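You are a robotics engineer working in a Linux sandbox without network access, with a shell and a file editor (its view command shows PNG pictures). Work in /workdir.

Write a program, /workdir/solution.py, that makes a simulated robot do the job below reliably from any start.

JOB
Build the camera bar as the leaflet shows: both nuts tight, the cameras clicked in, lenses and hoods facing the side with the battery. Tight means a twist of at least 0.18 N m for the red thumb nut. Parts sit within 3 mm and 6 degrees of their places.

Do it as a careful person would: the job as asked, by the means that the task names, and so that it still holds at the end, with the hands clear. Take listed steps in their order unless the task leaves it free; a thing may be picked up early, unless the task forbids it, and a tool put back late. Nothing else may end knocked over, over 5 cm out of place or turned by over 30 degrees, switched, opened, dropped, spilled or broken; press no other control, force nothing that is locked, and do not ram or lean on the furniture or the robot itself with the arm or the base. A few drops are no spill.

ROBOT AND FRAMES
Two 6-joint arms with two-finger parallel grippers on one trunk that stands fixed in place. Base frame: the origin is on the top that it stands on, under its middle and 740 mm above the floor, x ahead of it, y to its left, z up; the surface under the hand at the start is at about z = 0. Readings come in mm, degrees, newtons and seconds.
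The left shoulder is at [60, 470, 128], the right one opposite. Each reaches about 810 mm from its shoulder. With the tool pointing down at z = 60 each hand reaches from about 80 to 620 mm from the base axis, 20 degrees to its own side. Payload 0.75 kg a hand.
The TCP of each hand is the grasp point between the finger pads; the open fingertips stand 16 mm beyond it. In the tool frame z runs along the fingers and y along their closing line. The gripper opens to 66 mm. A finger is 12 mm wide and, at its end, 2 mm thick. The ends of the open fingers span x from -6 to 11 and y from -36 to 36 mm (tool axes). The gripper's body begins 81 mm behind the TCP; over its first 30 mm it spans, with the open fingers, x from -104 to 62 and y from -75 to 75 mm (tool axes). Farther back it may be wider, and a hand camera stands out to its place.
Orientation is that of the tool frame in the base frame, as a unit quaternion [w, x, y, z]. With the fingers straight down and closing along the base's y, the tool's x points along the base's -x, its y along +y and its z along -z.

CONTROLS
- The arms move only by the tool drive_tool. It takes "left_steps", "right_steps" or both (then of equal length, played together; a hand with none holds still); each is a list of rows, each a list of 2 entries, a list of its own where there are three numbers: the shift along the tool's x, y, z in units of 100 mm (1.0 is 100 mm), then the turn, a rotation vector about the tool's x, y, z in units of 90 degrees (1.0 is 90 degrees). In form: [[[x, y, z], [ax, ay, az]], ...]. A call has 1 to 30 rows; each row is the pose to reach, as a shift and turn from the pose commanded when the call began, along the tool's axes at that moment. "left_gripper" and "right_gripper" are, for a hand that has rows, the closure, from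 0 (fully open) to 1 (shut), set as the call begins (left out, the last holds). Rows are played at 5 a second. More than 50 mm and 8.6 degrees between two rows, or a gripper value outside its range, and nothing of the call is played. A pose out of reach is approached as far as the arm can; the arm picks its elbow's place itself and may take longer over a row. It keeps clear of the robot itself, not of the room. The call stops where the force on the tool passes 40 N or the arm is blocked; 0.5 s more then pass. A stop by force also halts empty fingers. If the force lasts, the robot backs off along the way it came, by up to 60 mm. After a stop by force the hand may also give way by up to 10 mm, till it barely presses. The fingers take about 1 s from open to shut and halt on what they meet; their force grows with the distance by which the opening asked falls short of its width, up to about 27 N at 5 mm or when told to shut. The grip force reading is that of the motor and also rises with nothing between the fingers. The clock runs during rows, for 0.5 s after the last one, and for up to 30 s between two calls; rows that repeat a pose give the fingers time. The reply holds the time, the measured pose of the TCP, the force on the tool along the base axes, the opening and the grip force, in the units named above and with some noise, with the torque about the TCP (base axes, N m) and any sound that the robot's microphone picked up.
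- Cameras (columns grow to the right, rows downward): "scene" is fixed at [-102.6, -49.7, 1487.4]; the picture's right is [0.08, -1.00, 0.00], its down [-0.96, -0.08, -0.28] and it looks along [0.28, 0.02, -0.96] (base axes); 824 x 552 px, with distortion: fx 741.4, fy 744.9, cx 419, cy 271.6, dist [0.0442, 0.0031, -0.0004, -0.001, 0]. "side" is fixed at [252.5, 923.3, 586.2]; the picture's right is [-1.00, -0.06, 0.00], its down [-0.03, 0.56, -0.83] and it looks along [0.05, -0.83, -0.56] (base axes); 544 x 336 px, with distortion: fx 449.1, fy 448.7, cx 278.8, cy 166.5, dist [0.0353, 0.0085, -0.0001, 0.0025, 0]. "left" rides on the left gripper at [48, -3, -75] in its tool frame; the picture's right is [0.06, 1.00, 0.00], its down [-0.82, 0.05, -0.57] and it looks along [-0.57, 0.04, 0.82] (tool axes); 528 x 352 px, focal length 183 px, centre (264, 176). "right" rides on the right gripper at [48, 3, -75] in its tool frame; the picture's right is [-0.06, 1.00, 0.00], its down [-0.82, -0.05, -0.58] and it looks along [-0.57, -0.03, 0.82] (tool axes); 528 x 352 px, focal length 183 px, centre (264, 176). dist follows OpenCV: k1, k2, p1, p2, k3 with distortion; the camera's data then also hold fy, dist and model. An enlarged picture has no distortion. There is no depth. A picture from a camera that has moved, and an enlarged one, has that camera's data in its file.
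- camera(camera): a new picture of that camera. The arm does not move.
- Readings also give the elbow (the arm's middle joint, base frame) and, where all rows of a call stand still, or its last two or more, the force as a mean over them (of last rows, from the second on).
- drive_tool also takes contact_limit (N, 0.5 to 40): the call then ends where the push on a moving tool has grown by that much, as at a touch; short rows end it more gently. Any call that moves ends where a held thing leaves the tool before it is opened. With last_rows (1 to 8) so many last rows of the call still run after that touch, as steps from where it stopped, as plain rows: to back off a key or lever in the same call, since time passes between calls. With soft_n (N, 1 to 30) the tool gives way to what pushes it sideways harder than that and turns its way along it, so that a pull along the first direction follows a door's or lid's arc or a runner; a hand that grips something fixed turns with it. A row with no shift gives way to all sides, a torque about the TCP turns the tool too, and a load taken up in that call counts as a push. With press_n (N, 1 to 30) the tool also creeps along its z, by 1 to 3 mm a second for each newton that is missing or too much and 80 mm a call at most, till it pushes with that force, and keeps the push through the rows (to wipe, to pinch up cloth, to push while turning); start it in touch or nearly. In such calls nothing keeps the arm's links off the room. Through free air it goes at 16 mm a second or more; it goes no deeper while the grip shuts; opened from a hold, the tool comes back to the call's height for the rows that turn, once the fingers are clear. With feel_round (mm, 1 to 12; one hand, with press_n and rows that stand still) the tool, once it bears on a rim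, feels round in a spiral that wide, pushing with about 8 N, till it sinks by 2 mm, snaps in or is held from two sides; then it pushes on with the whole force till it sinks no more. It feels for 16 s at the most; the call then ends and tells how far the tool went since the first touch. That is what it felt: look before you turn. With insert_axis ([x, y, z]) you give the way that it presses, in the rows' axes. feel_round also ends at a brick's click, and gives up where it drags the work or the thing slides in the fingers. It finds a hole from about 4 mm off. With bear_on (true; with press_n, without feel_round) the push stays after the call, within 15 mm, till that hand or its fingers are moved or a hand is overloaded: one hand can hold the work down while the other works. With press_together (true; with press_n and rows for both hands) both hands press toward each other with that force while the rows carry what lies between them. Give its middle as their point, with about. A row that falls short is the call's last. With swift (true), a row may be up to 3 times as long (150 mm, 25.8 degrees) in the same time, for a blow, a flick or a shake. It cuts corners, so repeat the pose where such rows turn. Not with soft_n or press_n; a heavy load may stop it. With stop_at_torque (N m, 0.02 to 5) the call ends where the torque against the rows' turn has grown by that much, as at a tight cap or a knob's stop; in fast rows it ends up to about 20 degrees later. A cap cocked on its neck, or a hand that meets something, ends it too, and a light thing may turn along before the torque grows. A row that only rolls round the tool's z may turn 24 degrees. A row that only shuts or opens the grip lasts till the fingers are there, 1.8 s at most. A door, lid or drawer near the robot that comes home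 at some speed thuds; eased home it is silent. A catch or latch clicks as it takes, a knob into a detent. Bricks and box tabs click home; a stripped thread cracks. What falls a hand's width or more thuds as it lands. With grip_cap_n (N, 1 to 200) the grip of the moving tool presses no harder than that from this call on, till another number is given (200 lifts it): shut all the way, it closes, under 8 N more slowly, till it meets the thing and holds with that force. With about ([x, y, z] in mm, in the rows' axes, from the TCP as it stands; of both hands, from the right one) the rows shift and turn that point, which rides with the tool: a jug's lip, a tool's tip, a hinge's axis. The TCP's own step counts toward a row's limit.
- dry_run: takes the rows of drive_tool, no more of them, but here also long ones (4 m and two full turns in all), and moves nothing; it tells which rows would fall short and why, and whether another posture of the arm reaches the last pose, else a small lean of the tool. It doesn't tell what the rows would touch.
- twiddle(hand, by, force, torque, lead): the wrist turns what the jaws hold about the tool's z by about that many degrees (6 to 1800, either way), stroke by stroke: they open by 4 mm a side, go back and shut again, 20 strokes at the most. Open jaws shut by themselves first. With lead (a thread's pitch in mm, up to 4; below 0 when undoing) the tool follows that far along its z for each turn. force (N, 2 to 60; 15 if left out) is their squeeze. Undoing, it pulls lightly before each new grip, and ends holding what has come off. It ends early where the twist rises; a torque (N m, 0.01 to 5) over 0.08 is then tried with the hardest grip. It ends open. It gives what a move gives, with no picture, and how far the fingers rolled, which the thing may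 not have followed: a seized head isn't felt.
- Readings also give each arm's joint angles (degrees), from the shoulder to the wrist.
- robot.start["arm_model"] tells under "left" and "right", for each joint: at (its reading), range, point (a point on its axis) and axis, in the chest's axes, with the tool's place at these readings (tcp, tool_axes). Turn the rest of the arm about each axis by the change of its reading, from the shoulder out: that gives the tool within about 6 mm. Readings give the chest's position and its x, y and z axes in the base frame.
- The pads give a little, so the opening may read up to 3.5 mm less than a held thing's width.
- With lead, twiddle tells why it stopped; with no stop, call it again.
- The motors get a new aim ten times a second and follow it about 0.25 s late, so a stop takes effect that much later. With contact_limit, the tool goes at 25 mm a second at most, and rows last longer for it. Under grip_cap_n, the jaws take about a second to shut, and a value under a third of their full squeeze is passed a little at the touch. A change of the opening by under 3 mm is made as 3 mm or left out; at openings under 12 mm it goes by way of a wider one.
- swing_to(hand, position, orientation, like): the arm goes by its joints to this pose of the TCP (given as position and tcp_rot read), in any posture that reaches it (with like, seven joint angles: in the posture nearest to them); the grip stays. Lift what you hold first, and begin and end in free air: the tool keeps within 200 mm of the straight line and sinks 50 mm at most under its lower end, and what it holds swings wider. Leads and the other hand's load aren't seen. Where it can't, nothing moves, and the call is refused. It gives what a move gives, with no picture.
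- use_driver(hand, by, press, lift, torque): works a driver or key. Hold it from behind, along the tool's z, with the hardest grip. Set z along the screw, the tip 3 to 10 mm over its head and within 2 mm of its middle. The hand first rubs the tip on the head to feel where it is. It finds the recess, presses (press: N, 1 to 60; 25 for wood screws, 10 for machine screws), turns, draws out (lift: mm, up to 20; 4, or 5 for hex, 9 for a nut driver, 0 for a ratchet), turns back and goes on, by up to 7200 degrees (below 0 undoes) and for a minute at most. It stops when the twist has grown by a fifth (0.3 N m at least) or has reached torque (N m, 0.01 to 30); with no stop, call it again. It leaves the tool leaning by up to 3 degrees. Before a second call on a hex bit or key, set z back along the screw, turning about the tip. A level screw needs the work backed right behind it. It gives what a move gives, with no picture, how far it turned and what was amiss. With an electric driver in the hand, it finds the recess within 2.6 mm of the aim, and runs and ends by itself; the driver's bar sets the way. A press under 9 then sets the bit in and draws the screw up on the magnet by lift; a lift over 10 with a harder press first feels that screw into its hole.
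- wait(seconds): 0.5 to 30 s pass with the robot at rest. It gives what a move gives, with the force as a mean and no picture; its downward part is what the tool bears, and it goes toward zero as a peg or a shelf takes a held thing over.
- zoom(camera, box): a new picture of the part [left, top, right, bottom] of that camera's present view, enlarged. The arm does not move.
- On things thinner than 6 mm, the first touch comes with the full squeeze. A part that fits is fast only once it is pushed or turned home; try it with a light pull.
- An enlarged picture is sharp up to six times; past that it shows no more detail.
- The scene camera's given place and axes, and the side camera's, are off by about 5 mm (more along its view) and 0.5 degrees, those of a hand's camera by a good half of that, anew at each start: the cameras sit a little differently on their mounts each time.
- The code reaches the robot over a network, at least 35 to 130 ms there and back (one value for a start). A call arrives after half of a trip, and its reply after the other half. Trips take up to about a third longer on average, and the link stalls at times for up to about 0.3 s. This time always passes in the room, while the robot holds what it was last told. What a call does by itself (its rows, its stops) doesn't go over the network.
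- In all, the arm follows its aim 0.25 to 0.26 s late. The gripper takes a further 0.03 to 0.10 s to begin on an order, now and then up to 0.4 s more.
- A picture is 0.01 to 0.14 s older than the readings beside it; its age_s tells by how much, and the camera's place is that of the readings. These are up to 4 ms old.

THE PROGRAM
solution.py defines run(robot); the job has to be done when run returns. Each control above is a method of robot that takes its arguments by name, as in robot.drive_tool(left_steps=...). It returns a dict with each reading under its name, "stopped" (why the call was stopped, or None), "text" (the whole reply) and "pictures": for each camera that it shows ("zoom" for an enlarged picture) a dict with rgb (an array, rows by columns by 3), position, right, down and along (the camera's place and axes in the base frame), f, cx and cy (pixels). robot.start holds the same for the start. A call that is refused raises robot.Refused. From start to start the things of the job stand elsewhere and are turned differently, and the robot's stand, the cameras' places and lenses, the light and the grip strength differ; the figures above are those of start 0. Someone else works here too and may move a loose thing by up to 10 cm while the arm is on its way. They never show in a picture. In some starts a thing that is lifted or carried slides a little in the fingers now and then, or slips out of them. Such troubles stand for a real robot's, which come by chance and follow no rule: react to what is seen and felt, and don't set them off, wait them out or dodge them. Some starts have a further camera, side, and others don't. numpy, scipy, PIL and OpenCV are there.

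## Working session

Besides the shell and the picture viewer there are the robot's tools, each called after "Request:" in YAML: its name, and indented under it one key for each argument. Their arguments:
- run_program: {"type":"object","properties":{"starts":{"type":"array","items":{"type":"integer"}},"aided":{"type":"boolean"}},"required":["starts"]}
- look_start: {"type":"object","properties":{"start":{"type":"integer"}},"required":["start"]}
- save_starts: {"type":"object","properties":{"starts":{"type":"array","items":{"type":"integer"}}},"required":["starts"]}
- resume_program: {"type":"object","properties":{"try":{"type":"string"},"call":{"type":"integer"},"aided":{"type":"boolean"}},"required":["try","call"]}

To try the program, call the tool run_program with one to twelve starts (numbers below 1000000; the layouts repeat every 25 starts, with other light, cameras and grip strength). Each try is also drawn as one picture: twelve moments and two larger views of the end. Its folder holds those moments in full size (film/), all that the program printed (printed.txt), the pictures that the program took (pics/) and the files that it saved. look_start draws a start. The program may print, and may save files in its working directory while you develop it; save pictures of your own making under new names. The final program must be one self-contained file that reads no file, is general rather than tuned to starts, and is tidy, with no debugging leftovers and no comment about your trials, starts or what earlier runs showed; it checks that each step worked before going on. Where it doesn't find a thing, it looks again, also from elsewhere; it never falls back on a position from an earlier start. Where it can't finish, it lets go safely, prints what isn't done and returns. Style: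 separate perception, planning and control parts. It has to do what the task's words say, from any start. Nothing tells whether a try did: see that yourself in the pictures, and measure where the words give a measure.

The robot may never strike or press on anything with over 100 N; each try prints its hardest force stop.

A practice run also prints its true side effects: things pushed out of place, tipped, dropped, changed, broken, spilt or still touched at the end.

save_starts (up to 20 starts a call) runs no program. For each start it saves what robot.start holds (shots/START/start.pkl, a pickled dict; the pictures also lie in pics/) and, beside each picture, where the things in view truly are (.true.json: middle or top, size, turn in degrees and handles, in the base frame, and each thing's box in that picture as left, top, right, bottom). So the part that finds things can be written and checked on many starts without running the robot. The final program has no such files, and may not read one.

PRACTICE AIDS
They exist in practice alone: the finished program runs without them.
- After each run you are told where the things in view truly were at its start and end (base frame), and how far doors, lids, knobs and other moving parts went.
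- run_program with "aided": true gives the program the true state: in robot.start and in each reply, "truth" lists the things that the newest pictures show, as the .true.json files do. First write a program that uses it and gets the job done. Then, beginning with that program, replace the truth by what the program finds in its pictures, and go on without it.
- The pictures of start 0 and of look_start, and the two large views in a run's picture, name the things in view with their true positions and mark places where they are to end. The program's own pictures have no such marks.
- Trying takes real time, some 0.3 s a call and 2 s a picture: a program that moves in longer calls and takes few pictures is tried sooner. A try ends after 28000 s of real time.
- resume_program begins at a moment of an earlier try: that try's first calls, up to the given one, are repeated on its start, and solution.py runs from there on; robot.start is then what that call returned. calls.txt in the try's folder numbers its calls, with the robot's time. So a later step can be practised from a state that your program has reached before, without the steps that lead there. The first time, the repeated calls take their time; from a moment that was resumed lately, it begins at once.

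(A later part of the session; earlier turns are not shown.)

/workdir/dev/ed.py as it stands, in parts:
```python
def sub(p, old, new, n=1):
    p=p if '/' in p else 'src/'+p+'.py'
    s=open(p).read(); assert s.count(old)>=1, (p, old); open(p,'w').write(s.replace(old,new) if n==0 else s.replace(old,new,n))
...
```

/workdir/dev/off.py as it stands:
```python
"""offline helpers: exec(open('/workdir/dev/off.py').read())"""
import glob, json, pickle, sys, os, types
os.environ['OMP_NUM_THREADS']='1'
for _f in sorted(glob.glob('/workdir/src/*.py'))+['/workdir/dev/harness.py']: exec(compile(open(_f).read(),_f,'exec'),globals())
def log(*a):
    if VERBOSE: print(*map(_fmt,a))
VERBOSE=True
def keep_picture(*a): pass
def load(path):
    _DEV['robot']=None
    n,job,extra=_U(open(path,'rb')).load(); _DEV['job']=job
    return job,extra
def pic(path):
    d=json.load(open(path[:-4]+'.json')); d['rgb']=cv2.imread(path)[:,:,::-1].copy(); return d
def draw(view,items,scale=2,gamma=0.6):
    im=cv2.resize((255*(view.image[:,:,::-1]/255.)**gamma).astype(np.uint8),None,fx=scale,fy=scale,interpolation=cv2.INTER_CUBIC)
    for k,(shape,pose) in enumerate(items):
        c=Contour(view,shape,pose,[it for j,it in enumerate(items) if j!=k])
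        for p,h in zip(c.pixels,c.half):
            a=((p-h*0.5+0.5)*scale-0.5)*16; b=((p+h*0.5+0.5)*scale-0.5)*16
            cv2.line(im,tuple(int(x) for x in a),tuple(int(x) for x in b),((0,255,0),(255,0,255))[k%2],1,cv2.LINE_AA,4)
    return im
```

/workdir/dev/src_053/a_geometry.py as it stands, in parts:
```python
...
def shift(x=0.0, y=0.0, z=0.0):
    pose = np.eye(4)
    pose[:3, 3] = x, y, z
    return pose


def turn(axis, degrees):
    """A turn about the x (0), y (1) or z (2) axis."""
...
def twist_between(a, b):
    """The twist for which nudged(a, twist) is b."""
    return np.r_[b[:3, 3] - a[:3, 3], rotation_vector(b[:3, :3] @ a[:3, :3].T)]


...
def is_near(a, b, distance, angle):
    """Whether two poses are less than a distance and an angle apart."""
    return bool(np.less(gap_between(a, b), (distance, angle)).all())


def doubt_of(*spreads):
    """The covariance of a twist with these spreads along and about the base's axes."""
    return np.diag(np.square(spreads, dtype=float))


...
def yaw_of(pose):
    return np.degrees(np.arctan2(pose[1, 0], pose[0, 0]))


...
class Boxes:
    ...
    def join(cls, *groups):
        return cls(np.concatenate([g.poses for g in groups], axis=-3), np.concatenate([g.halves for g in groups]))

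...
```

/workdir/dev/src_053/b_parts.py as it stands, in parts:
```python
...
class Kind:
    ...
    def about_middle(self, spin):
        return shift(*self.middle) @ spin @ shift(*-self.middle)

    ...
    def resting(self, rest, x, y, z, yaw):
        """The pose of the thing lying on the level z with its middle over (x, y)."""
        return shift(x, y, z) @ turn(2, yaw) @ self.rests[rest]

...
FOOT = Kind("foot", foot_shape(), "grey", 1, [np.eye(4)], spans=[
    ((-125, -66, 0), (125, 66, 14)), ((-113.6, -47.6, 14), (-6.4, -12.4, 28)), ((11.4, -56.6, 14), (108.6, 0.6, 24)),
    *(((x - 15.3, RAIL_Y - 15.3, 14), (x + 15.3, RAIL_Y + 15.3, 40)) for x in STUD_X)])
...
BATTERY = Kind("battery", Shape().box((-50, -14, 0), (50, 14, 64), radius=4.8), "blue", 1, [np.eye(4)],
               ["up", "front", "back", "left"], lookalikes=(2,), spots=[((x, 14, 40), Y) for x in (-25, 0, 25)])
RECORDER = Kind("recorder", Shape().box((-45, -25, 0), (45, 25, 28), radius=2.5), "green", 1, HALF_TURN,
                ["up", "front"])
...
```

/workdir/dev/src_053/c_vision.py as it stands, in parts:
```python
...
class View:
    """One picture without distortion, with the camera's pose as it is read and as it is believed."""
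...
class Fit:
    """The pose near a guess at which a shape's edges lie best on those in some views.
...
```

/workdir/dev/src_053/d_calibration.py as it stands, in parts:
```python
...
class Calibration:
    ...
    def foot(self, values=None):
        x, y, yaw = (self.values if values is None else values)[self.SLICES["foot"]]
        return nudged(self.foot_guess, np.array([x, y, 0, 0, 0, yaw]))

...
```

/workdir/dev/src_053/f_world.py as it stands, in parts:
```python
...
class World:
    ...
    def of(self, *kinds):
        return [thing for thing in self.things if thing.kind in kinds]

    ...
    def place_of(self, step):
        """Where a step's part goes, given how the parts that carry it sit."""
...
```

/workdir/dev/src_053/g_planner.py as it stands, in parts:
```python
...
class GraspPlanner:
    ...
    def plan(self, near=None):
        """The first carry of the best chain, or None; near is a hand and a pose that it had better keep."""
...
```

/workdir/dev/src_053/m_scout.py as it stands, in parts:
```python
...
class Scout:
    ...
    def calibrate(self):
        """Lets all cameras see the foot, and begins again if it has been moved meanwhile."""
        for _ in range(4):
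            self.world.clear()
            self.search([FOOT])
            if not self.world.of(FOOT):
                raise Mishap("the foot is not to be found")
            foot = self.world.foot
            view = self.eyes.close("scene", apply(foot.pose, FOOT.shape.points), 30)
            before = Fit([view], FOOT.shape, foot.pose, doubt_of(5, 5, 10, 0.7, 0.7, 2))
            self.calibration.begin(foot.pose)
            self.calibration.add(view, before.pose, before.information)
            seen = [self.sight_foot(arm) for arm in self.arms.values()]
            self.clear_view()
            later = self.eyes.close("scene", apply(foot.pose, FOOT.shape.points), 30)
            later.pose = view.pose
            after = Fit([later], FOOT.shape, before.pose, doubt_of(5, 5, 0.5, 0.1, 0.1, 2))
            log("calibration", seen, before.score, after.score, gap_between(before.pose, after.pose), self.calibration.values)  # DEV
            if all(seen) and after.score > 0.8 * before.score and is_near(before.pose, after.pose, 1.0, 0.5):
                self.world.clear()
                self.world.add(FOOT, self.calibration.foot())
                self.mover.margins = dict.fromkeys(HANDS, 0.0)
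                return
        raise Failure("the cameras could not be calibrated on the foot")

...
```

Request:
run_program:
  starts: [211]

```text
start 211: the program ran to its end; ended at 467 s after 310 calls; force stops 0; side effects: none; picture: runs/054_start211/film.png
truly, at the start (base frame, mm): camera bar foot middle [333.0, -44.0, 20.0], turned -94.0 degrees; upright middle [390.0, 365.0, 67.0], turned -90.0 degrees; upright middle [390.0, 300.0, 67.0], turned -90.0 degrees; camera rail middle [462.0, 265.0, 15.0], turned -90.0 degrees; camera cradle middle [284.0, -573.0, 10.0], turned 63.0 degrees; sun hood middle [439.0, -234.0, 18.0], turned 173.0 degrees; camera cradle middle [188.0, -360.0, 10.0], turned 119.0 degrees; sun hood middle [365.0, -345.0, 18.0], turned -90.0 degrees; camera cradle middle [450.0, -547.0, 10.0], turned 28.0 degrees; sun hood middle [437.0, -417.0, 18.0], turned -85.0 degrees; bar battery middle [555.0, 356.0, 32.0], turned -103.0 degrees; green recorder middle [454.0, -119.0, 14.0], turned -92.0 degrees; red thumb nut middle [320.0, 284.0, 12.0], turned 6.0 degrees; red thumb nut middle [313.0, 358.0, 12.0], turned 135.0 degrees; bar camera middle [259.0, -270.0, 18.0], turned -173.0 degrees; bar camera middle [439.0, -324.0, 18.0], turned 177.0 degrees
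truly, at the end (base frame, mm): camera bar foot middle [333.0, -44.0, 20.0], turned -94.0 degrees; upright middle [390.0, 365.0, 67.0], turned -90.0 degrees; upright middle [390.0, 300.0, 67.0], turned -90.0 degrees; camera rail middle [462.0, 265.0, 15.0], turned -90.0 degrees; camera cradle middle [284.0, -573.0, 10.0], turned 63.0 degrees; sun hood middle [439.0, -234.0, 18.0], turned 173.0 degrees; camera cradle middle [188.0, -360.0, 10.0], turned 119.0 degrees; sun hood middle [365.0, -345.0, 18.0], turned -90.0 degrees; camera cradle middle [450.0, -547.0, 10.0], turned 28.0 degrees; sun hood middle [437.0, -417.0, 18.0], turned -85.0 degrees; bar battery middle [555.0, 356.0, 32.0], turned -103.0 degrees; green recorder middle [454.0, -119.0, 14.0], turned -92.0 degrees; red thumb nut middle [320.0, 284.0, 12.0], turned 6.0 degrees; red thumb nut middle [313.0, 358.0, 12.0], turned 135.0 degrees; bar camera middle [259.0, -270.0, 18.0], turned -173.0 degrees; bar camera middle [439.0, -324.0, 18.0], turned 177.0 degrees
```

```bash
cd /workdir && grep -v travel runs/054_start211/log.txt | cut -c1-330 | head -120
```

```text
  16   leaflet 0.85 [526.75 -45.44 3.09]
  16   found foot 1.03 [341.94 -50 19.94] [-0 -0 1]
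  21   foot 0.78 0.82 407.44 [8.02 1.1 4.87 -1.06 -2.06 1.36]
  25   foot 0.76 0.84 296.94 [-5.44 4.51 0.72 -0.22 0.16 -0.01]
  30   foot 0.80 0.78 213.56 [0.46 2.2 -2.99 0.26 -0.14 0.44]
  34   foot 0.82 0.83 302.01 [-0.77 2.11 -2.4 -0.02 0.18 0.29]
  38   foot 0.82 0.78 222.78 [-0.76 -1.42 2.02 -0.26 -0.06 -0.04]
  42   foot 0.81 0.82 341.89 [0.4 0.35 0.09 -0.14 0.04 -0.16]
  47   foot 0.77 0.81 279.71 [-1.13 -0.19 -0.6 0.03 0.12 0]
  52   foot 0.75 0.80 246.61 [1.62 0.76 0.17 -0 -0.09 0]
  56   foot 0.81 0.79 213.99 [0.69 -0.25 0.15 -0.04 -0.11 -0.1]
  62   foot 0.82 0.86 381.85 [8.9 13.93 10.24 1.33 1.57 -4.96]
  66   foot 0.79 0.86 294.19 [4.38 3.67 1.86 -0.25 -0.2 -0.01]
  71   foot 0.83 0.85 287.67 [0.48 -0.18 0.55 0.02 -0.07 -0.07]
  75   foot 0.84 0.85 404.55 [0.43 0.11 -1.51 0.01 0.04 0.13]
  80   foot 0.83 0.84 346.68 [2.66 -3.03 -0.29 -0.18 -0.29 -0.33]
  84   foot 0.82 0.86 256.31 [0.77 0.65 0.3 -0.02 -0.05 0.07]
  89   foot 0.82 0.83 334.41 [-0.65 -0.56 -0.17 0.09 0.17 0.07]
  93   foot 0.83 0.77 239.97 [0.31 -0.91 0.36 -0.02 -0.02 -0.08]
  98   foot 0.82 0.82 274.30 [-0.44 -0.09 -0.01 0.05 0.02 -0.01]
 102 calibration [True, True] 0.82 0.82 (1.24 0.08) [0.29 0.18 0.21 -0.59 2.56 0.29 -1.64 -3.41 4.14 -0.03 -0.1 -0.05 2.77 -1.11 2.08 0.07 -0.09 0 0.95 0.04 0.06 -2.25 1.52 -3.67 -0.3 4.49 1.27 0.06 0.08 0.01 -0.05 -1.1 -0.05 -0.22 -0 0.01 -7.13 5.99 6.6 -0.03 0.38 -0.04 -15.45 5 -0.01]
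 114   leaflet 0.85 [512.44 -40.15 8.24]
 114   found foot 1.02 [326.24 -44.69 20.05] [0 -0 1]
 119   foot 0.78 0.83 409.39 [9.91 -0.61 5.53 -1.02 -2.11 1.36]
 123   foot 0.77 0.84 302.07 [-5.79 3.6 0.63 -0.22 0.19 -0.01]
 128   foot 0.80 0.78 211.02 [0.75 2.49 -3.6 0.28 -0.17 0.4]
 132   foot 0.81 0.82 302.53 [-1.67 1.4 -2.39 -0.06 0.22 0.17]
 136   foot 0.82 0.79 220.44 [-1.29 -1.81 2.48 -0.25 -0.07 -0.1]
 140   foot 0.81 0.82 340.88 [0.02 0.57 -0.69 -0.1 0.09 -0.16]
 145   foot 0.73 0.83 324.11 [-1.15 0.27 -0.33 0 0.1 -0.02]
 149   foot 0.82 0.79 368.33 [-0.29 -1.32 1.86 -0.15 0.19 -0.15]
 154   foot 0.75 0.78 247.76 [1.09 1.01 -0.14 0.02 -0.09 -0.04]
 160   foot 0.82 0.85 421.20 [4.85 13.82 9.33 1.31 1.47 -4.78]
 164   foot 0.82 0.86 291.28 [4.69 3.3 1.93 0.09 -0.03 0.02]
 169   foot 0.83 0.80 230.60 [-0.45 -0.19 -0.27 -0.08 -0.02 -0.13]
 173   foot 0.82 0.85 283.35 [1.28 -2.56 -1.01 -0.39 -0.08 -0.14]
 178   foot 0.83 0.84 325.26 [1.3 -1.2 -1.32 0.06 0.1 -0.11]
 182   foot 0.85 0.82 364.64 [0.99 0.25 0.15 0.02 -0.1 0.02]
 186   foot 0.80 0.86 398.27 [0.11 0.56 0.48 -0.05 -0.18 0.02]
 191   foot 0.82 0.86 273.67 [0.15 0.31 0.35 -0.09 -0.07 0.06]
 196   foot 0.80 0.86 264.42 [-0.17 -0.09 0.28 -0.01 0.02 0.02]
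 200 calibration [True, True] 0.82 0.82 (1.12 0.06) [0.35 0.26 0.07 -0.56 2.62 0.35 -1.67 -3.36 3.98 -0.02 -0.13 -0.07 2.35 -0.94 1.77 0.06 -0.07 0 0.9 0.04 -0.01 -2.26 1.56 -3.76 -0.44 4.1 0.95 -0.03 0.07 0.01 -0.07 -0.63 0.11 -0.24 0.13 0.01 -6.36 4.36 6.13 0.07 0.42 -0.03 0.44 0.06 0.04]
 212   leaflet 0.85 [512.34 -40.03 7.75]
 212   found foot 1.02 [326.41 -44.21 20.05] [-0 -0 1]
 217   foot 0.77 0.83 407.50 [9.46 0.78 5.61 -1.03 -2.12 1.37]
 221   foot 0.76 0.83 301.85 [-5.52 4.25 0.29 -0.21 0.21 -0.01]
 226   foot 0.79 0.79 210.98 [1.4 2.64 -3.21 0.26 -0.2 0.41]
 230   foot 0.81 0.82 304.27 [-1.78 2.43 -2.72 -0.07 0.22 0.27]
 234   foot 0.82 0.78 219.16 [-1.64 -1.98 2.37 -0.31 0 -0.1]
 238   foot 0.80 0.82 340.77 [-0.17 0.16 -0.16 -0.13 0.05 -0.18]
 243   foot 0.75 0.83 335.28 [-1.03 -0.04 -0.22 -0 0.1 0.03]
 247   foot 0.82 0.79 367.03 [-0.27 -1.11 1.58 -0.13 0.22 -0.13]
 252   foot 0.75 0.78 248.96 [1.04 1.24 -0.13 0.03 -0.12 -0.02]
 258   foot 0.82 0.86 387.91 [8.06 12.84 10.1 1.31 1.62 -4.95]
 262   foot 0.81 0.85 287.72 [4.64 3.29 1.48 -0.28 -0.12 -0.04]
 267   foot 0.83 0.85 282.99 [0.54 0.78 0.96 0.06 -0.09 -0.03]
 271   foot 0.79 0.86 288.50 [-0.02 0.16 -0.64 0.13 0.01 0.1]
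 276   foot 0.82 0.85 252.82 [0.4 -0.59 0.18 -0.14 -0.01 0.01]
 280   foot 0.83 0.83 342.63 [0.8 -3.14 -3.34 -0.04 0.13 -0.15]
 285   foot 0.82 0.78 230.69 [-0.07 -0.47 0.61 0.09 0.06 -0.02]
 290   foot 0.81 0.82 277.35 [-0.59 -0.06 0.25 0.01 0.05 0.05]
 294   foot 0.83 0.85 257.99 [-0.54 0.62 -0.47 0.11 0.1 0]
 298 calibration [True, True] 0.82 0.82 (1.00 0.05) [0.33 0.26 0.04 -0.55 2.63 0.37 -1.62 -3.38 4.13 -0.02 -0.12 -0.06 2.47 -0.96 1.96 0.07 -0.04 0 0.9 0.06 -0.01 -2.25 1.54 -3.72 -0.39 4.02 1.21 -0.01 0.08 0.02 -0.12 -1.01 -0.11 -0.2 0.07 0.01 -6.54 5.51 6.45 -0 0.4 -0.06 0.3 -0.68 -0.03]
 310   leaflet 0.85 [512.31 -40.07 7.97]
 310   found tray 1.14 [353.28 265.38 7.1] [-0 0 1]
 310   found tray 0.93 [356.42 -345.43 7.04] [-0 -0 1]
 310   found rail 1.00 [455.96 266.29 14.52] [0 -0 1]
 310   found hood 1.12 [358.71 -346.47 17.52] [-0 0 1]
 310   found hood 1.11 [431.07 -418.29 17.52] [0 -0 1]
 310   found hood 1.10 [433.62 -235.01 17.53] [0 0 1]
 310   found battery 0.99 [549.09 358.11 32.01] [0 -0 1]
 310   found recorder 1.00 [448.37 -119.7 14.01] [-0 -0 1]
 310   found nut 0.95 [313.35 285.35 11.5] [-0 0 1]
 310   found cradle 1.05 [181.34 -362.19 10.02] [-0 0 1]
 310   found cradle 1.03 [444.81 -548.69 10.02] [0 -0 1]
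 310   found cradle 0.98 [277.53 -575.94 10.02] [-0 -0 1]
 310   found camera 1.09 [611.43 -359.49 14.02] [0 1 0]
 310   found camera 0.98 [252.27 -271.27 18.02] [0 1 -0]
 310   found camera 0.97 [433.22 -325.46 18.02] [0 1 -0]
 310   found upright 1.08 [383.69 366.82 67] [-0 0 1]
 310   found upright 1.03 [383.7 301.28 67] [-0 -0 1]
 310   found nut 0.91 [306.32 359.63 11.5] [-0 0 1]
 310    label [1.03 1.02 1.02]
 310    lenses [-0.01 -0.01 -0]
 310    lenses [-0.01 -0.01 -0]
 310    lenses [-0 -0 -0]
 310    lenses [-0 -0 -0]
 310    lenses [-0.01 -0.01 -0]
 310    lenses [-0.01 -0 -0]
 310 == checkpoint upright sim 466 s, real 439 s, cpu 46 s
```

```bash
cd /workdir && grep -h " calibration " runs/04*/log.txt runs/051*/log.txt runs/03*/log.txt | sed -E 's/^ *([0-9]+) calibration (\[[A-Za-z, ]+\] [0-9.]+ [0-9.]+ \([0-9. ]+\)).*/\1 \2/' | sort -t'(' -k2 -n | tail -22; grep -n "^class Fit" -A82 src/c_vision.py | cut -d- -f2-
```

```text
84 [True, True] 0.85 0.84 (0.09 0.01)
81 [True, True] 0.84 0.84 (0.10 0.03)
97 [True, True] 0.85 0.85 (0.11 0.03)
79 [True, True] 0.84 0.84 (0.12 0.04)
97 [True, True] 0.84 0.84 (0.13 0.01)
77 [True, True] 0.82 0.82 (0.14 0.01)
79 [True, True] 0.85 0.85 (0.14 0.04)
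98 [True, True] 0.83 0.83 (0.14 0.01)
99 [True, True] 0.85 0.85 (0.15 0.09)
81 [True, True] 0.83 0.82 (0.17 0.02)
105 [True, True] 0.80 0.80 (0.21 0.02)
103 [True, True] 0.86 0.86 (0.25 0.08)
97 [True, True] 0.85 0.85 (0.27 0.04)
98 [True, True] 0.85 0.85 (0.28 0.03)
98 [True, True] 0.87 0.87 (0.28 0.03)
81 [True, True] 0.87 0.87 (0.32 0.02)
98 [True, True] 0.85 0.85 (0.32 0.01)
79 [True, True] 0.86 0.86 (0.39 0.05)
82 [True, True] 0.87 0.87 (0.40 0.03)
81 [True, True] 0.87 0.87 (0.41 0.03)
97 [True, True] 0.85 0.85 (0.44 0.03)
83 [True, True] 0.83 0.83 (0.49 0.09)
219:class Fit:
    """The pose near a guess at which a shape's edges lie best on those in some views.

    score is the share of the edges that is found, seen their length in pieces, merit what speaks for the pose
    against other ways to lie, surprise its squared distance from the guess in standard deviations, credit the
    score less a toll for that, and information the inverse covariance of its twist from the pictures alone.
    """

    def __init__(self, views, shape, guess, doubt, others=(), reaches=(6, 4, 3, 2), start=None):
        self.pose, prior = guess if start is None else start, np.linalg.inv(doubt)
        for reach in reaches:
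            contours = [(view, Contour(view, shape, self.pose, others).search(view, reach)) for view in views]
            for blur in reach * np.array([0.6, 0.45, 0.35, 0.3]):
                self.information, pull = np.eye(6) * 1e-6, -prior @ twist_between(guess, self.pose)
                for view, contour in contours:
                    apart, sure = contour.match(view, self.pose, blur)
                    rows = contour.rows(view, self.pose, self.pose[:3, 3])
                    weighted = rows.T * (sure * contour.weight / blur ** 2)
                    self.information, pull = self.information + weighted @ rows, pull + weighted @ apart
                self.pose = nudged(self.pose, np.linalg.solve(self.information + prior, pull))
        self.seen = sum(contour.weight.sum() for _, contour in contours)
        self.score = sum(c.match(view, self.pose, 0.7)[1] @ c.weight for view, c in contours) / (self.seen + 2.0)
        self.doubt, self.merit = np.linalg.inv(self.information + prior), self.seen * (self.score - 0.45)
        moved = twist_between(guess, self.pose)
        self.surprise = min(moved @ prior @ moved, 50.0)
        self.credit = self.score - 0.004 * self.surprise

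    @classmethod
    def anywhere(cls, view, shape, guess, doubt, others=(), count=6):
        """The best fit within the whole of the doubt, which may be many pixels wide."""
        starts = [guess] + likely_poses(view, shape, guess, doubt, others, count)
        return max((cls([view], shape, guess, doubt, others, (5, 3, 2), start) for start in starts),
                   key=lambda fit: fit.credit)

    @classmethod
    def closely(cls, views, shape, guess, doubt, others=()):
        """The best fit in a wide view, the first one, refined with closer views."""
        rough = cls.anywhere(views[0], shape, guess, doubt, others)
        starts = [rough.pose] + [guess] * int(rough.surprise > 6)
        return max((cls(views, shape, guess, doubt, others, start=start) for start in starts),
                   key=lambda fit: fit.credit)


class Lie:
    """How a loose thing lies in some views: the fit of its shape, and whether that is flat on its level or askew.

    expected tells that it lies much as it was guessed to.
    """

    FLAT = doubt_of(4.0, 4.0, 0.6, 0.25, 0.25, 4.0)
    ASKEW = doubt_of(4.0, 4.0, 6.0, 10.0, 10.0, 6.0)

    def __init__(self, views, kind, guess, flat, others):
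        self.views, self.kind, self.others, self.flat, self.expected = views, kind, others, flat, True
        self.fit = Fit.closely(views, kind.shape, guess, self.FLAT if flat else self.ASKEW / 4, others)

    def reconsider(self, level):
        """Tries all ways in which the thing could lie there, and takes one that suits clearly better."""
        base = np.r_[apply(self.fit.pose, self.kind.middle)[:2], level]
        for flat, doubt in ((True, self.FLAT), (False, self.ASKEW)):
            starts = self.likely_ways(base, flat)[:14]
            rough = [Fit(self.views[:1], self.kind.shape, start, doubt, self.others, (7, 5, 3, 2)) for start in starts]
            fits = [Fit(self.views, self.kind.shape, starts[k], doubt, self.others, start=rough[k].pose)
                    for k in np.argsort([-fit.merit for fit in rough])[:5]]
            best = max(fits, key=lambda fit: fit.merit, default=self.fit)
            log("  reconsidered", flat, self.fit.score, self.fit.merit, best.score, best.merit, best.pose[2, :3])  # DEV
            if best.merit > self.fit.merit + (1.5 + 0.02 * best.seen) * (-1 if flat and not self.flat else 1):
                self.fit, self.flat, self.expected = best, flat, False
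        if self.kind in ENDS:
            end, length = ENDS[self.kind]
            fits = [Fit(self.views, self.kind.shape, pose, self.FLAT / 4, self.others)
                    for pose in (self.fit.pose, self.fit.pose @ shift(z=length) @ turn(0, 180))]
            ends = [Fit(self.views, end, fit.pose, self.FLAT / 25, (), (4, 2)) for fit in fits]
            merits = [fit.seen * (fit.score - 0.27) for fit in ends]
            log("  ends", fits[0].score, fits[1].score, *merits)  # DEV
            if fits[1].score > fits[0].score - 0.15 and merits[1] > merits[0] + 0.5:
                self.fit = fits[1]

    def convinces(self, familiar):
        """Whether the thing is there; as many a box suits some way to lie, a new one has to show its colour too."""
        view, kind, fit = self.views[-1], self.kind, self.fit
        if familiar and self.expected:
            return shows(view, kind, fit)
```

```bash
cd /workdir && export OMP_NUM_THREADS=1 && ls runs/054_start211 runs/051_start102 | head -30; cat > /tmp/t1.py <<'EOF'
exec(open('/workdir/dev/off.py').read())
VERBOSE=False
run='runs/054_start211'
names=sorted(glob.glob(run+'/pics/*.json'),key=lambda p:int(p.split('/')[-1].split('_')[0]))
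sc=[(n,json.load(open(n))['f']) for n in names if 'zoom' in n and json.load(open(n))['position'][2]>1000]
f=np.median([x[1] for x in sc]); cl=[n for n,ff in sc if abs(ff-f)>0.05*f]; print(cl)
a,b=[View(pic(n[:-5]+'.png')) for n in cl[:2]]
guess=FOOT.resting('up',341.94,-50,0,-94)
before=Fit([a],FOOT.shape,guess,doubt_of(5,5,10,.7,.7,2)); print(before.score, twist_between(guess,before.pose))
for d in (doubt_of(5,5,.5,.1,.1,2),doubt_of(5,5,.02,.01,.01,2)):
  for v in (a,b):
    after=Fit([v],FOOT.shape,before.pose,d); print(after.score,twist_between(before.pose,after.pose))
EOF
python3 /tmp/t1.py
```

```text
runs/051_start102:
calls.txt
dbg
film
film.png
lags.txt
log.txt
pics
printed.txt
replies.txt
solution.py
state

runs/054_start211:
calls.txt
dbg
film
film.png
lags.txt
log.txt
pics
printed.txt
replies.txt
solution.py
state
['runs/054_start211/pics/019_zoom.json', 'runs/054_start211/pics/124_zoom.json', 'runs/054_start211/pics/137_zoom.json', 'runs/054_start211/pics/232_zoom.json', 'runs/054_start211/pics/245_zoom.json', 'runs/054_start211/pics/337_zoom.json']
0.817954016249242 [-0.51 -0.45 -7.38  0.14 -0.31  0.37]
0.8165347703368211 [ 0.15  0.09  1.08  0.02 -0.06  0.01]
0.8162270211511333 [ 0.2   0.12  1.22  0.04 -0.07  0.  ]
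0.8168484934552122 [ 0.01  0.03  0.   -0.   -0.    0.01]
0.8171127924292911 [ 0.03  0.06  0.   -0.   -0.    0.01]
```

```bash
cd /workdir && cat > /tmp/e1.py <<'EOF'
exec(open('dev/ed.py').read())
sub('m_scout', 'doubt_of(5, 5, 0.5, 0.1, 0.1, 2))', 'doubt_of(5, 5, 0.02, 0.01, 0.01, 2))')
sub('m_scout', 'is_near(before.pose, after.pose, 1.0, 0.5)', 'is_near(before.pose, after.pose, 1.5, 0.7)')
EOF
python3 /tmp/e1.py; head -5 runs/053_start203/calls.txt; grep -nE "stop|left the" runs/053_start203/calls.txt | head; sed -n '940,1010p' runs/053_start203/calls.txt | tr '\n' ';' | cut -c1-2500; cat runs/053_start203/printed.txt | head -5; sed -n 1,75p src/f_world.py
```

```text
1 0.8 s swing_to
2 6.2 s drive_tool
3 7.1 s swing_to
4 12.1 s drive_tool
5 12.2 s zoom
940 1743.6 s drive_tool;941 1743.7 s camera;942 1743.8 s zoom;943 1746.2 s swing_to;944 1752.7 s drive_tool;945 1753.5 s swing_to;946 1759.5 s drive_tool;947 1759.7 s camera;948 1759.8 s zoom;949 1762.8 s drive_tool;950 1762.9 s camera;951 1763.0 s zoom;952 1765.5 s drive_tool;953 1767.1 s drive_tool;954 1769.7 s drive_tool;955 1769.8 s camera;956 1769.9 s zoom;957 1771.0 s swing_to;958 1775.6 s drive_tool;959 1775.7 s camera;960 1775.8 s zoom;961 1778.5 s drive_tool;962 1779.8 s drive_tool;963 1781.0 s drive_tool;964 1782.2 s drive_tool;965 1783.4 s drive_tool;966 1784.7 s drive_tool;967 1785.9 s drive_tool;968 1789.3 s drive_tool;969 1790.7 s drive_tool;970 1792.5 s drive_tool;971 1793.4 s swing_to;972 1796.2 s drive_tool;973 1797.2 s swing_to;974 1803.9 s drive_tool;975 1805.1 s drive_tool;976 1805.2 s zoom;977 1805.3 s zoom;978 1805.5 s zoom;979 1805.6 s zoom;980 1805.7 s zoom;981 1805.8 s zoom;982 1806.0 s zoom;983 1806.1 s zoom;984 1806.2 s zoom;985 1822.0 s swing_to;986 1828.7 s drive_tool;987 1831.5 s drive_tool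;988 1831.6 s camera;989 1831.7 s zoom;990 1846.4 s swing_to;991 1848.2 s drive_tool;992 1848.3 s camera;993 1848.5 s zoom;994 1864.3 s swing_to;995 1866.1 s drive_tool;996 1866.2 s camera;997 1866.3 s zoom;998 1879.2 s swing_to;999 1881.7 s drive_tool;1000 1882.8 s swing_to;1001 1889.5 s drive_tool;1002 1891.5 s drive_tool;1003 1891.6 s zoom;1004 1891.7 s zoom;1005 1891.8 s zoom;1006 1892.0 s zoom;1007 1892.1 s zoom;1008 1892.2 s zoom;1009 1892.3 s zoom;1010 1892.5 s zoom;
Trying again: the right arm was stopped on its way (stopped in row 5 (right hand): the force on the tool passed its limit at 40 N (the readings are from after the stop); the commanded pose is now the measured one).
Trying again: the left hand was stopped (stopped in row 13 (left hand): the held thing left the tool; the commanded pose is now the measured one).
Trying again: the recorder cannot be taken as it lies.
Trying again: no recorder can be taken as things lie.
Trying again: no recorder can be taken as things lie.


# ======================================================================================
# PLANNING: what stands where
# ======================================================================================

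class Thing:
    """A thing that lies flat on a level, or askew if that is None.

    votes tell how well each of its kind's lookalikes suits what has been seen, familiar that there is little doubt
    about how it lies, and vetted that it has been made sure that a hand can still take it when its turn comes.
    """

    def __init__(self, kind, pose, level):
        self.kind, self.pose, self.level = kind, pose, level
        self.votes, self.familiar, self.vetted = np.zeros(len(kind.lookalikes)), False, False

    @property
    def middle(self):
        return apply(self.pose, self.kind.middle)

    @property
    def options(self):
        """The lookalikes that it may still be."""
        return [k for k, votes in enumerate(self.votes) if votes > self.votes.max() - 1.0]

    @property
    def levelled(self):
        return self.pose if self.level is None else self.kind.levelled(self.pose, self.level)

    def found_at(self, pose, level):
        """Takes the pose that a close look has shown; if that is quite another, the votes so far are void."""
        pose = self.kind.alike(pose, self.pose)
        if gap_between(self.pose, pose)[1] > 45:
            self.votes[:] = 0.0
        self.pose, self.level, self.familiar = pose, level, True

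    def vote(self, votes):
        """Takes in votes, and takes the thing to be turned as the best lookalike; tells that turn."""
        alikes, votes = self.kind.lookalikes, self.votes + votes
        best, votes = alikes[votes.argmax()], np.maximum(votes - votes.max(), -2.5)
        self.pose = self.pose @ best
        self.votes = np.array([votes[np.argmin([np.abs(best @ a - b).max() for b in alikes])] for a in alikes])
        return best


class World:
    """The things that have been found, the build's steps, and the room that the robot must keep out of.

    doubted holds things that were not there when a hand came, missed the place where each kind was last lost, and
    shunned the (hand, pose) pairs that led to mishaps. The room is free up to side on the right and far ahead.
    """

    TABLE = Boxes.between(((-400, -900, -100), (1100, 900, 0)))
    UNKNOWN = Boxes.between(((0, -400, 0), (700, 400, 120)), ((200, -600, 0), (700, 600, 120)))
    MAST = Boxes.between(((-52, -52, 0), (52, 52, 45)), ((-300, -32, 0), (32, 32, 900)))

    def __init__(self, kinematics):
        self.kinematics, self.steps = kinematics, leaflet_steps()
        self.clear()

    def clear(self):
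        self.things, self.doubted, self.shunned, self.missed = [], [], [], {}
        self.surveyed, self.side, self.far = False, 580.0, 660.0

    def of(self, *kinds):
        return [thing for thing in self.things if thing.kind in kinds]

    def add(self, kind, pose):
        """Notes a thing; as it stands on the table, the wall can only begin beyond it."""
        middle, flat = apply(pose, kind.middle), np.abs(pose[2, :3]).max() > 0.998
        level = 0.0 if kind in (FOOT, TRAY, LEAFLET) else self.level_at(middle) if flat else None
        self.things.append(Thing(kind, pose, level))
        self.side = max(self.side, -middle[1] + 50)
        self.far = max(self.far, pose[0, 3] + 200 if kind is LEAFLET else middle[0] + 45)
```

```bash
cd /workdir && ls runs/053_start203/pics/*.png | sed 's/.*\///' | sort -n | tail -150 | head -45 | tr '\n' ' '; cat dev/mont.py
```

```text
966_zoom.png 969_right.png 970_zoom.png 974_right.png 975_zoom.png 977_right.png 978_zoom.png 983_right.png 984_zoom.png 989_right.png 990_zoom.png 992_right.png 993_zoom.png 1000_right.png 1001_zoom.png 1004_right.png 1005_zoom.png 1010_left.png 1011_zoom.png 1013_left.png 1014_zoom.png 1018_left.png 1019_zoom.png 1022_left.png 1023_zoom.png 1039_zoom.png 1040_zoom.png 1041_zoom.png 1042_zoom.png 1043_zoom.png 1044_zoom.png 1045_zoom.png 1046_zoom.png 1047_zoom.png 1052_right.png 1053_zoom.png 1056_right.png 1057_zoom.png 1060_right.png 1061_zoom.png 1067_zoom.png 1068_zoom.png 1069_zoom.png 1070_zoom.png 1071_zoom.png import cv2, numpy as np, sys, glob
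def mont(files,out,cols=3,size=(528,352),gamma=1.0):
    L=[]
    for f in files:
        im=cv2.imread(f) if isinstance(f,str) else f
        im=cv2.resize(im,size,interpolation=cv2.INTER_AREA)
        if gamma!=1: im=(255*(im/255.)**gamma).astype(np.uint8)
        if isinstance(f,str): cv2.putText(im,f.split('/')[-1][:-4],(3,12),0,0.45,(0,255,255),1)
        L.append(im)
    while len(L)%cols: L.append(np.zeros_like(L[0]))
    cv2.imwrite(out,np.vstack([np.hstack(L[i:i+cols]) for i in range(0,len(L),cols)]))
if __name__=='__main__':
    mont(sys.argv[3:],'/workdir/pics/v.png',int(sys.argv[1]),gamma=float(sys.argv[2]))
```

```bash
cd /workdir && P=runs/053_start203/pics; python3 dev/mont.py 3 0.7 $P/1013_left.png $P/1018_left.png $P/1019_zoom.png $P/1022_left.png $P/1023_zoom.png $P/1053_zoom.png
```

```text
(no output)
```

View /workdir/pics/v.png

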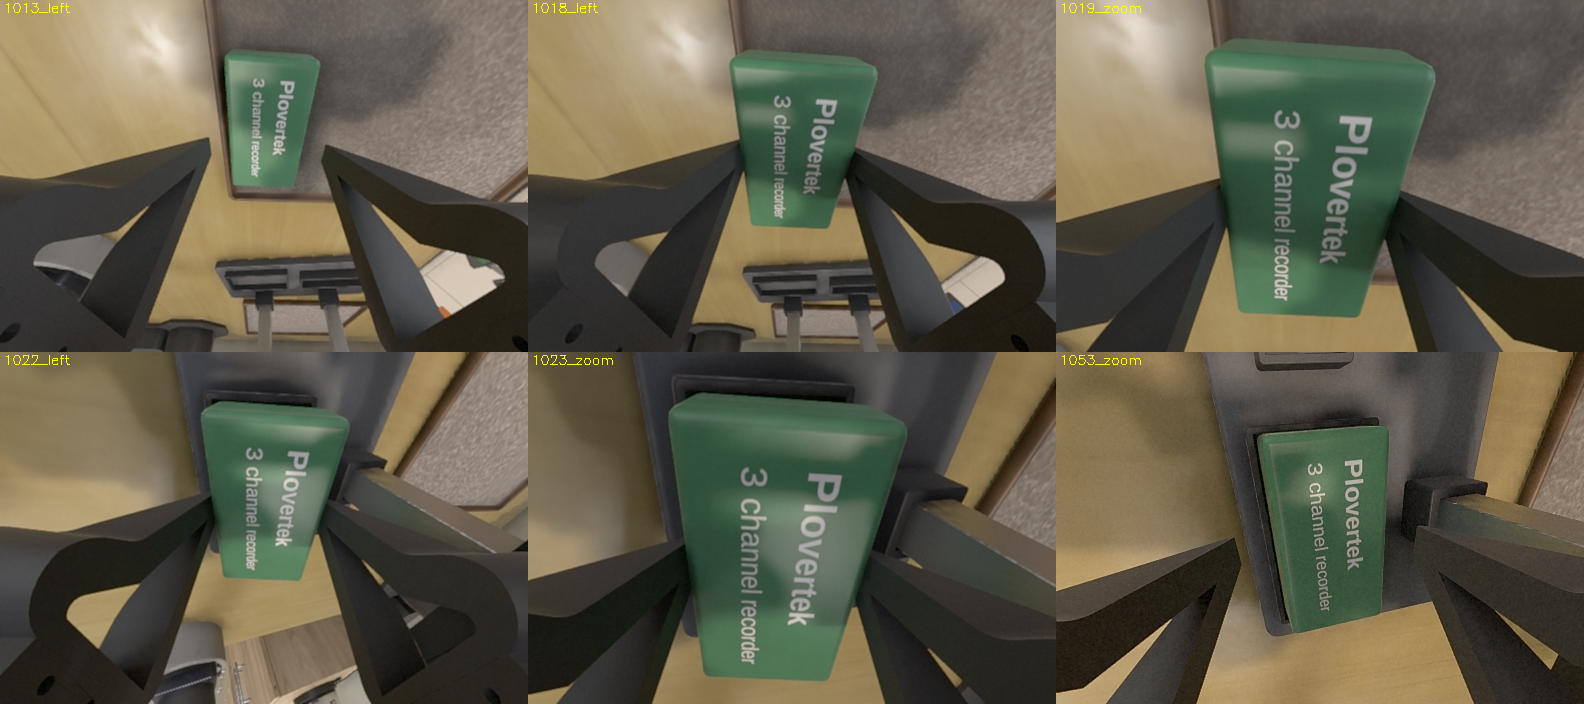

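```bash
cd /workdir && for f in runs/0[2-5]*/log.txt; do awk -v f=$f '/checkpoint/{cp=$4" "$5} /left the tool/&&/ ! /{print f, cp, "|", substr(prev,1,60), "|", $6,$7,$8} !/ ! /{prev=$0}' $f; done | cut -c6-170
```

```text
031_start5/log.txt nut sim |  475    settle [-1.18 0.1 -10.13 1.1 0.75 -1.17] | row 3 (left
031_start6/log.txt camera sim |  712   travel right [96 8 126 -63 45 112] 3 | row 16 (right
031_start6/log.txt camera sim |  737   grip 51.00 52.00 [0.17 -2.4 -1.74 -0.15 -0.03 -0.09] | row 9 (right
032_start7/log.txt over camera |  750   travel left [-51 32 39 -12 92 -144] 2 | row 7 (left
034_start1/log.txt camera sim |  562   grip 51.00 52.00 [-0.25 0.4 0.48 0.09 -0.31 0.06] | row 10 (right
034_start25/log.txt over nut |  630    settle [-1.52 0.53 0.37 0.03 0.24 -0.01] | row 13 (right
034_start4/log.txt upright sim |  131   travel left [-61 50 29 -1 86 6] 2 | row 5 (left
038_start27/log.txt surveyed sim |  263   grip 49.40 50.00 [-0.7 0.34 0.65 0.18 0.1 0.08] | row 9 (left
039_start11/log.txt over nut |  427    settle [2.6 2.56 3.76 0.5 -0.32 -0.04] | row 8 (right
039_start11/log.txt over nut |  432   travel right [8 -5 35 0 30 0] 2 | row 6 (right
039_start31/log.txt battery sim |  947   travel left [-80 -14 132 0 61 -80] 4 | row 22 (left
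039_start33/log.txt over nut |  612    settle [-0.63 2.47 -2.04 0.78 0.08 -0.12] | row 9 (left
039_start37/log.txt camera sim | 1082   travel right [49 27 57 1 97 49] 3 | row 5 (right
039_start37/log.txt camera sim | 1126   grip 51.10 52.00 [-1.05 0.3 0.32 -0.22 0.33 -0.4] | row 8 (right
041_start31/log.txt camera sim |  704   travel right [11 15 88 98 71 -139] 3 | row 5 (right
041_start50/log.txt over nut |  488    settle [-0.01 0.45 0.59 0.21 0.22 -0.07] | row 11 (left
041_start9/log.txt cradle sim |  562   grip 34.20 34.80 [0.77 -0.36 -0.57 0.07 0.03 -0.08] | row 10 (right
045_start14/log.txt camera sim |  829   travel right [18 -20 84 77 23 103] 3 | row 6 (right
045_start15/log.txt rail sim |  208   travel right [58 32 54 1 94 33] 3 | row 6 (right
045_start17/log.txt camera sim |  830   travel right [29 12 60 99 71 -89] 2 | row 7 (right
047_start24/log.txt battery sim | 1108   grip 27.60 28.00 [-0.24 0.65 0.09 0.12 0 0.05] | row 9 (right
051_start102/log.txt camera sim |  631   travel right [73 33 83 50 42 -79] 4 | row 7 (right
051_start102/log.txt camera sim |  790   travel right [2 15 30 95 51 -132] 3 | row 10 (right
051_start102/log.txt recorder sim | 1056   travel left [-70 57 30 16 82 16] 3 | row 7 (left
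051_start107/log.txt rail sim |  240   travel left [-55 43 34 -3 99 -145] 3 | row 22 (left
```

```bash
cd /workdir && export OMP_NUM_THREADS=1 && cat > /tmp/t3.py <<'EOF'
exec(open('/workdir/dev/off.py').read())
VERBOSE=False
import re
def state(run,tag):
    for l in open(run+'/log.txt'):
        if '== checkpoint '+tag in l: return '%s/state/%d.pkl'%(run,int(l.split()[0]))
def about(kind,pose,spin): return pose@kind.about_middle(spin)
for run in ['runs/051_start102','runs/051_start104','runs/051_start108','runs/047_start21','runs/051_start113','runs/051_start123'][int(sys.argv[1])::2]:
  for kind in (RECORDER,BATTERY):
    job,_=load(state(run,kind.name)); w=job.world; step=w.next_step; t=w.of(kind)[0]; P=w.place_of(step); d=10 if kind is RECORDER else 14
    cases={'seated':P,'onwall front':P@shift(0,-8,d),'onwall back':P@shift(0,8,d),'onwall yaw':P@shift(4,-3,d)@turn(2,14),'onwall yaw50':P@shift(4,-10,d)@turn(2,50),
      'entry':P@step.entry,'tip back':P@shift(y=kind.size[1]/2-3)@turn(0,-12)@shift(y=-kind.size[1]/2),'end up':P@shift(x=-kind.size[0]/2+3)@turn(1,-6.5)@shift(x=kind.size[0]/2),
      'lean on foot':w.foot.pose@shift(60 if kind is RECORDER else -60,-105,0)@turn(0,19)@shift(y=25)}
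    if kind is BATTERY:
        cases['lying front']=P@kind.resting('front',0,-10,d,5); cases['lying back']=P@kind.resting('back',0,0,d,-8)
        cases['lying lean']=w.foot.pose@shift(-60,-112,0)@turn(0,24)@kind.resting('front',0,32,0,0)
        cases['flat table']=w.foot.pose@kind.resting('front',-60,-130,0,10)
    out=[]
    for name,pose in cases.items():
        t.pose,t.level=pose,None
        tr=job.handler.plan(step,t)
        out.append('%s:%s'%(name,'NONE' if tr is None else '%.0f%s'%(tr.cost,'L' if tr.last else 'r')))
    print(run[5:],round(yaw_of(w.foot.pose)),kind.name,' | '.join(out),flush=True)
EOF
(timeout 550 python3 /tmp/t3.py 0 > /tmp/o0 2>&1 & timeout 550 python3 /tmp/t3.py 1 > /tmp/o1 2>&1; wait); cat /tmp/o0 /tmp/o1
```

```text
051_start102 -86 recorder seated:NONE | onwall front:6L | onwall back:NONE | onwall yaw:NONE | onwall yaw50:5r | entry:2L | tip back:NONE | end up:10L | lean on foot:2L
051_start102 -86 battery seated:NONE | onwall front:NONE | onwall back:NONE | onwall yaw:NONE | onwall yaw50:11r | entry:7L | tip back:NONE | end up:NONE | lean on foot:7L | lying front:NONE | lying back:NONE | lying lean:19r | flat table:17r
051_start108 177 recorder seated:NONE | onwall front:5L | onwall back:NONE | onwall yaw:14r | onwall yaw50:4r | entry:1L | tip back:NONE | end up:9L | lean on foot:1L
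051_start108 177 battery seated:NONE | onwall front:NONE | onwall back:NONE | onwall yaw:NONE | onwall yaw50:11r | entry:7L | tip back:NONE | end up:NONE | lean on foot:7L | lying front:NONE | lying back:NONE | lying lean:18r | flat table:17r
051_start113 -80 recorder seated:NONE | onwall front:6L | onwall back:NONE | onwall yaw:14r | onwall yaw50:6r | entry:2L | tip back:NONE | end up:10L | lean on foot:2L
051_start113 -80 battery seated:NONE | onwall front:NONE | onwall back:NONE | onwall yaw:NONE | onwall yaw50:11r | entry:7L | tip back:NONE | end up:NONE | lean on foot:7L | lying front:NONE | lying back:NONE | lying lean:19r | flat table:17r
051_start104 -157 recorder seated:NONE | onwall front:6L | onwall back:NONE | onwall yaw:14r | onwall yaw50:5r | entry:1L | tip back:NONE | end up:NONE | lean on foot:1L
051_start104 -157 battery seated:NONE | onwall front:NONE | onwall back:NONE | onwall yaw:NONE | onwall yaw50:11r | entry:7L | tip back:NONE | end up:NONE | lean on foot:7L | lying front:NONE | lying back:NONE | lying lean:18r | flat table:17r
047_start21 162 recorder seated:NONE | onwall front:6L | onwall back:NONE | onwall yaw:19r | onwall yaw50:5r | entry:2L | tip back:NONE | end up:10L | lean on foot:2L
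047_start21 162 battery seated:NONE | onwall front:NONE | onwall back:NONE | onwall yaw:NONE | onwall yaw50:12r | entry:7L | tip back:NONE | end up:NONE | lean on foot:7L | lying front:NONE | lying back:NONE | lying lean:19r | flat table:26r
051_start123 -13 recorder seated:NONE | onwall front:6L | onwall back:NONE | onwall yaw:14r | onwall yaw50:5r | entry:1L | tip back:NONE | end up:9L | lean on foot:1L
051_start123 -13 battery seated:NONE | onwall front:NONE | onwall back:NONE | onwall yaw:NONE | onwall yaw50:11r | entry:7L | tip back:NONE | end up:NONE | lean on foot:7L | lying front:NONE | lying back:NONE | lying lean:18r | flat table:17r
```

```bash
cd /workdir && sed -n '112,205p' src/f_world.py; grep -n "def vantages" -A22 src/h_vantage.py; grep -n "def is_near" -A6 src/a_geometry.py; grep -h "absent?" runs/04*/log.txt runs/051*/log.txt | awk '{print $3}' | sort | uniq -c
```

```text
        """The steps whose parts are only put on, with nothing on them yet, so that they could be knocked off."""
        covered = [carrier for step in self.steps if step.thing for carrier in step.carriers]
        return [step for step in self.steps
                if step.thing and (step.kind in (CRADLE, HOOD) or not step.fast) and step not in covered]

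    def reopen(self, step):
        self.lose(step.thing)
        step.thing, step.turns, step.fast = None, 0.0, False

    def loose(self, *kinds):
        return [thing for thing in self.of(*kinds) if thing not in self.built]

    @staticmethod
    def move(things, pose):
        """Moves the first of some things to a pose, and the others with it."""
        change = pose @ np.linalg.inv(things[0].pose)
        for thing in things:
            thing.pose = change @ thing.pose

    @staticmethod
    def shape_of(things):
        """Some things as one shape, in the frame of the first."""
        shape = Shape()
        for thing in things:
            shape.add(thing.kind.shape, inverse(things[0].pose) @ thing.pose)
        return shape

    def place_of(self, step):
        """Where a step's part goes, given how the parts that carry it sit."""
        nominal = self.foot.pose @ step.place
        if not step.carriers or not all(carrier.thing for carrier in step.carriers):
            return nominal
        if step.kind is RAIL:
            a, b = (apply(carrier.thing.pose, (0, 0, 126)) for carrier in step.carriers)
            return shift(*(a + b) / 2 - 26 * Z) @ turn(2, np.degrees(np.arctan2(*(b - a)[1::-1])))
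        carrier = step.carriers[0]
        seat = carrier.kind.alike(carrier.thing.pose, self.foot.pose @ carrier.place)
        place = seat @ inverse(carrier.place) @ step.place
        return frame(nominal[:3, :3], place[:3, 3]) if step.kind is NUT else place

    def last_step(self, kind):
        return [step for step in self.steps if step.kind is kind][-1]

    def boxes_before(self, step):
        """The room that the parts will take which have yet to be built in before a step."""
        return [early.kind.boxes.at(self.foot.pose @ early.place) for early in self.steps[:self.steps.index(step)]
                if not early.thing]

    def gate_of(self, step):
        """The shift from a step's place to where the hand comes down."""
        return shift(*-step.gate * self.foot.pose[:3, 1])

    def level_at(self, point):
        """The height of what a thing would lie on at a point."""
        for kind, half, level in ((FOOT, (122, 63), 14.0), (TRAY, (138, 143), TRAY_FLOOR)):
            if any((np.abs(apply(inverse(thing.pose), point)[:2]) < half).all() for thing in self.of(kind)):
                return level
        return 0.0

    def level_under(self, thing):
        """The height from which a thing rises, though it may lean on something."""
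        if thing.level is not None:
            return thing.level
        return max(self.level_at(thing.middle), thing.middle[2] - thing.kind.height(thing.pose) / 2 - 12)

    def overlaps(self, thing, pose):
        """Whether a thing at a pose would be where another part is known to be."""
        boxes = thing.kind.boxes.at(pose)
        return any(other.familiar and boxes.clearance(other.kind.boxes.at(other.pose)) < -9
                   for other in self.loose(thing.kind) if other is not thing)

    def spots(self, step):
        """Poses all over that part of the table and the trays which the hands reach well."""
        points = itertools.product(range(90, 500, step), range(-440, 441, step))
        return np.array([shift(x, y, self.level_at((x, y, 0))) for x, y in points])

    def near(self, point, distance):
        return [thing for thing in self.things
                if np.linalg.norm(thing.middle - point) < distance + np.linalg.norm(thing.kind.size) / 2]

    def shapes_near(self, point, *without, within=150):
        """The (shape, pose) pairs that may hide what is at a point."""
        return [(thing.kind.shape, thing.pose) for thing in self.near(point, within) if thing not in without]

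    def obstacles(self, *without):
        """The table first, the robot's mast, the room beyond the table, and the things."""
        wall = Boxes.between(((-400, -self.side - 200, 0), (1100, -self.side, 1200)),
                             ((self.far, -900, 0), (1100, 900, 1200)))
        return Boxes.join(self.TABLE, self.MAST, wall, *(() if self.surveyed else (self.UNKNOWN,)),
                          *(thing.kind.boxes.at(thing.pose) for thing in self.things if thing not in without))
7:def vantages(router, mount, point, distances, clear, slant=55):
8-    """Joint angles with which the hand's camera sees a point over its fingers, with so many mm of room."""
9-    random, count = np.random.default_rng(0), 1500
10-    angles = random.uniform((0, 180 - slant, 0), (360, 180, 360), (count, 3))
11-    sights = frame(Rotation.from_euler("ZYZ", angles, degrees=True).as_matrix(), point)
12-    sights[:, :3, 3] -= sights[:, :3, 2] * random.uniform(*distances, (count, 1))
13-    joints = router.kinematics.solve(sights @ turn(0, -17) @ inverse(mount))
14-    joints = joints[router.kinematics.room(joints) > 8]
15-    return joints[router.clearance(joints, clear + 1) > clear]
16-
17-
18-def showings(router, thing, grasp, view):
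19-    """Joint angles with which a held thing turns the side with its spots to a fixed camera, high over the table."""
20-    kinematics = router.kinematics
21-    joints = np.random.default_rng(0).uniform((-90, -40, 26, -100, 12, -160), (90, 25, 90, 100, 80, 160), (40000, 6))
22-    joints = joints[kinematics.room(joints) > 3]
23-    poses = kinematics.forward(joints) @ inverse(grasp.pose)
24-    middles, normals = poses[:, :3, 3], poses[:, :3, :3] @ thing.kind.spots[0, 1]
25-    facing = (unit(view.pose[:3, 3] - middles) * normals).sum(axis=1)
26-    good = (facing > 0.7) & (middles[:, 0] > 160) & (middles[:, 2] < 860) & view.inside(view.project(middles)[0], 70)
27-    joints, poses = joints[good], poses[good]
28-    free = router.clearance(joints) > 29
29-    joints, poses = joints[free][:150], poses[free][:150]
88:def is_near(a, b, distance, angle):
89-    """Whether two poses are less than a distance and an angle apart."""
90-    return bool(np.less(gap_between(a, b), (distance, angle)).all())
91-
92-
93-def doubt_of(*spreads):
94-    """The covariance of a twist with these spreads along and about the base's axes."""
      1 False
     34 True
```

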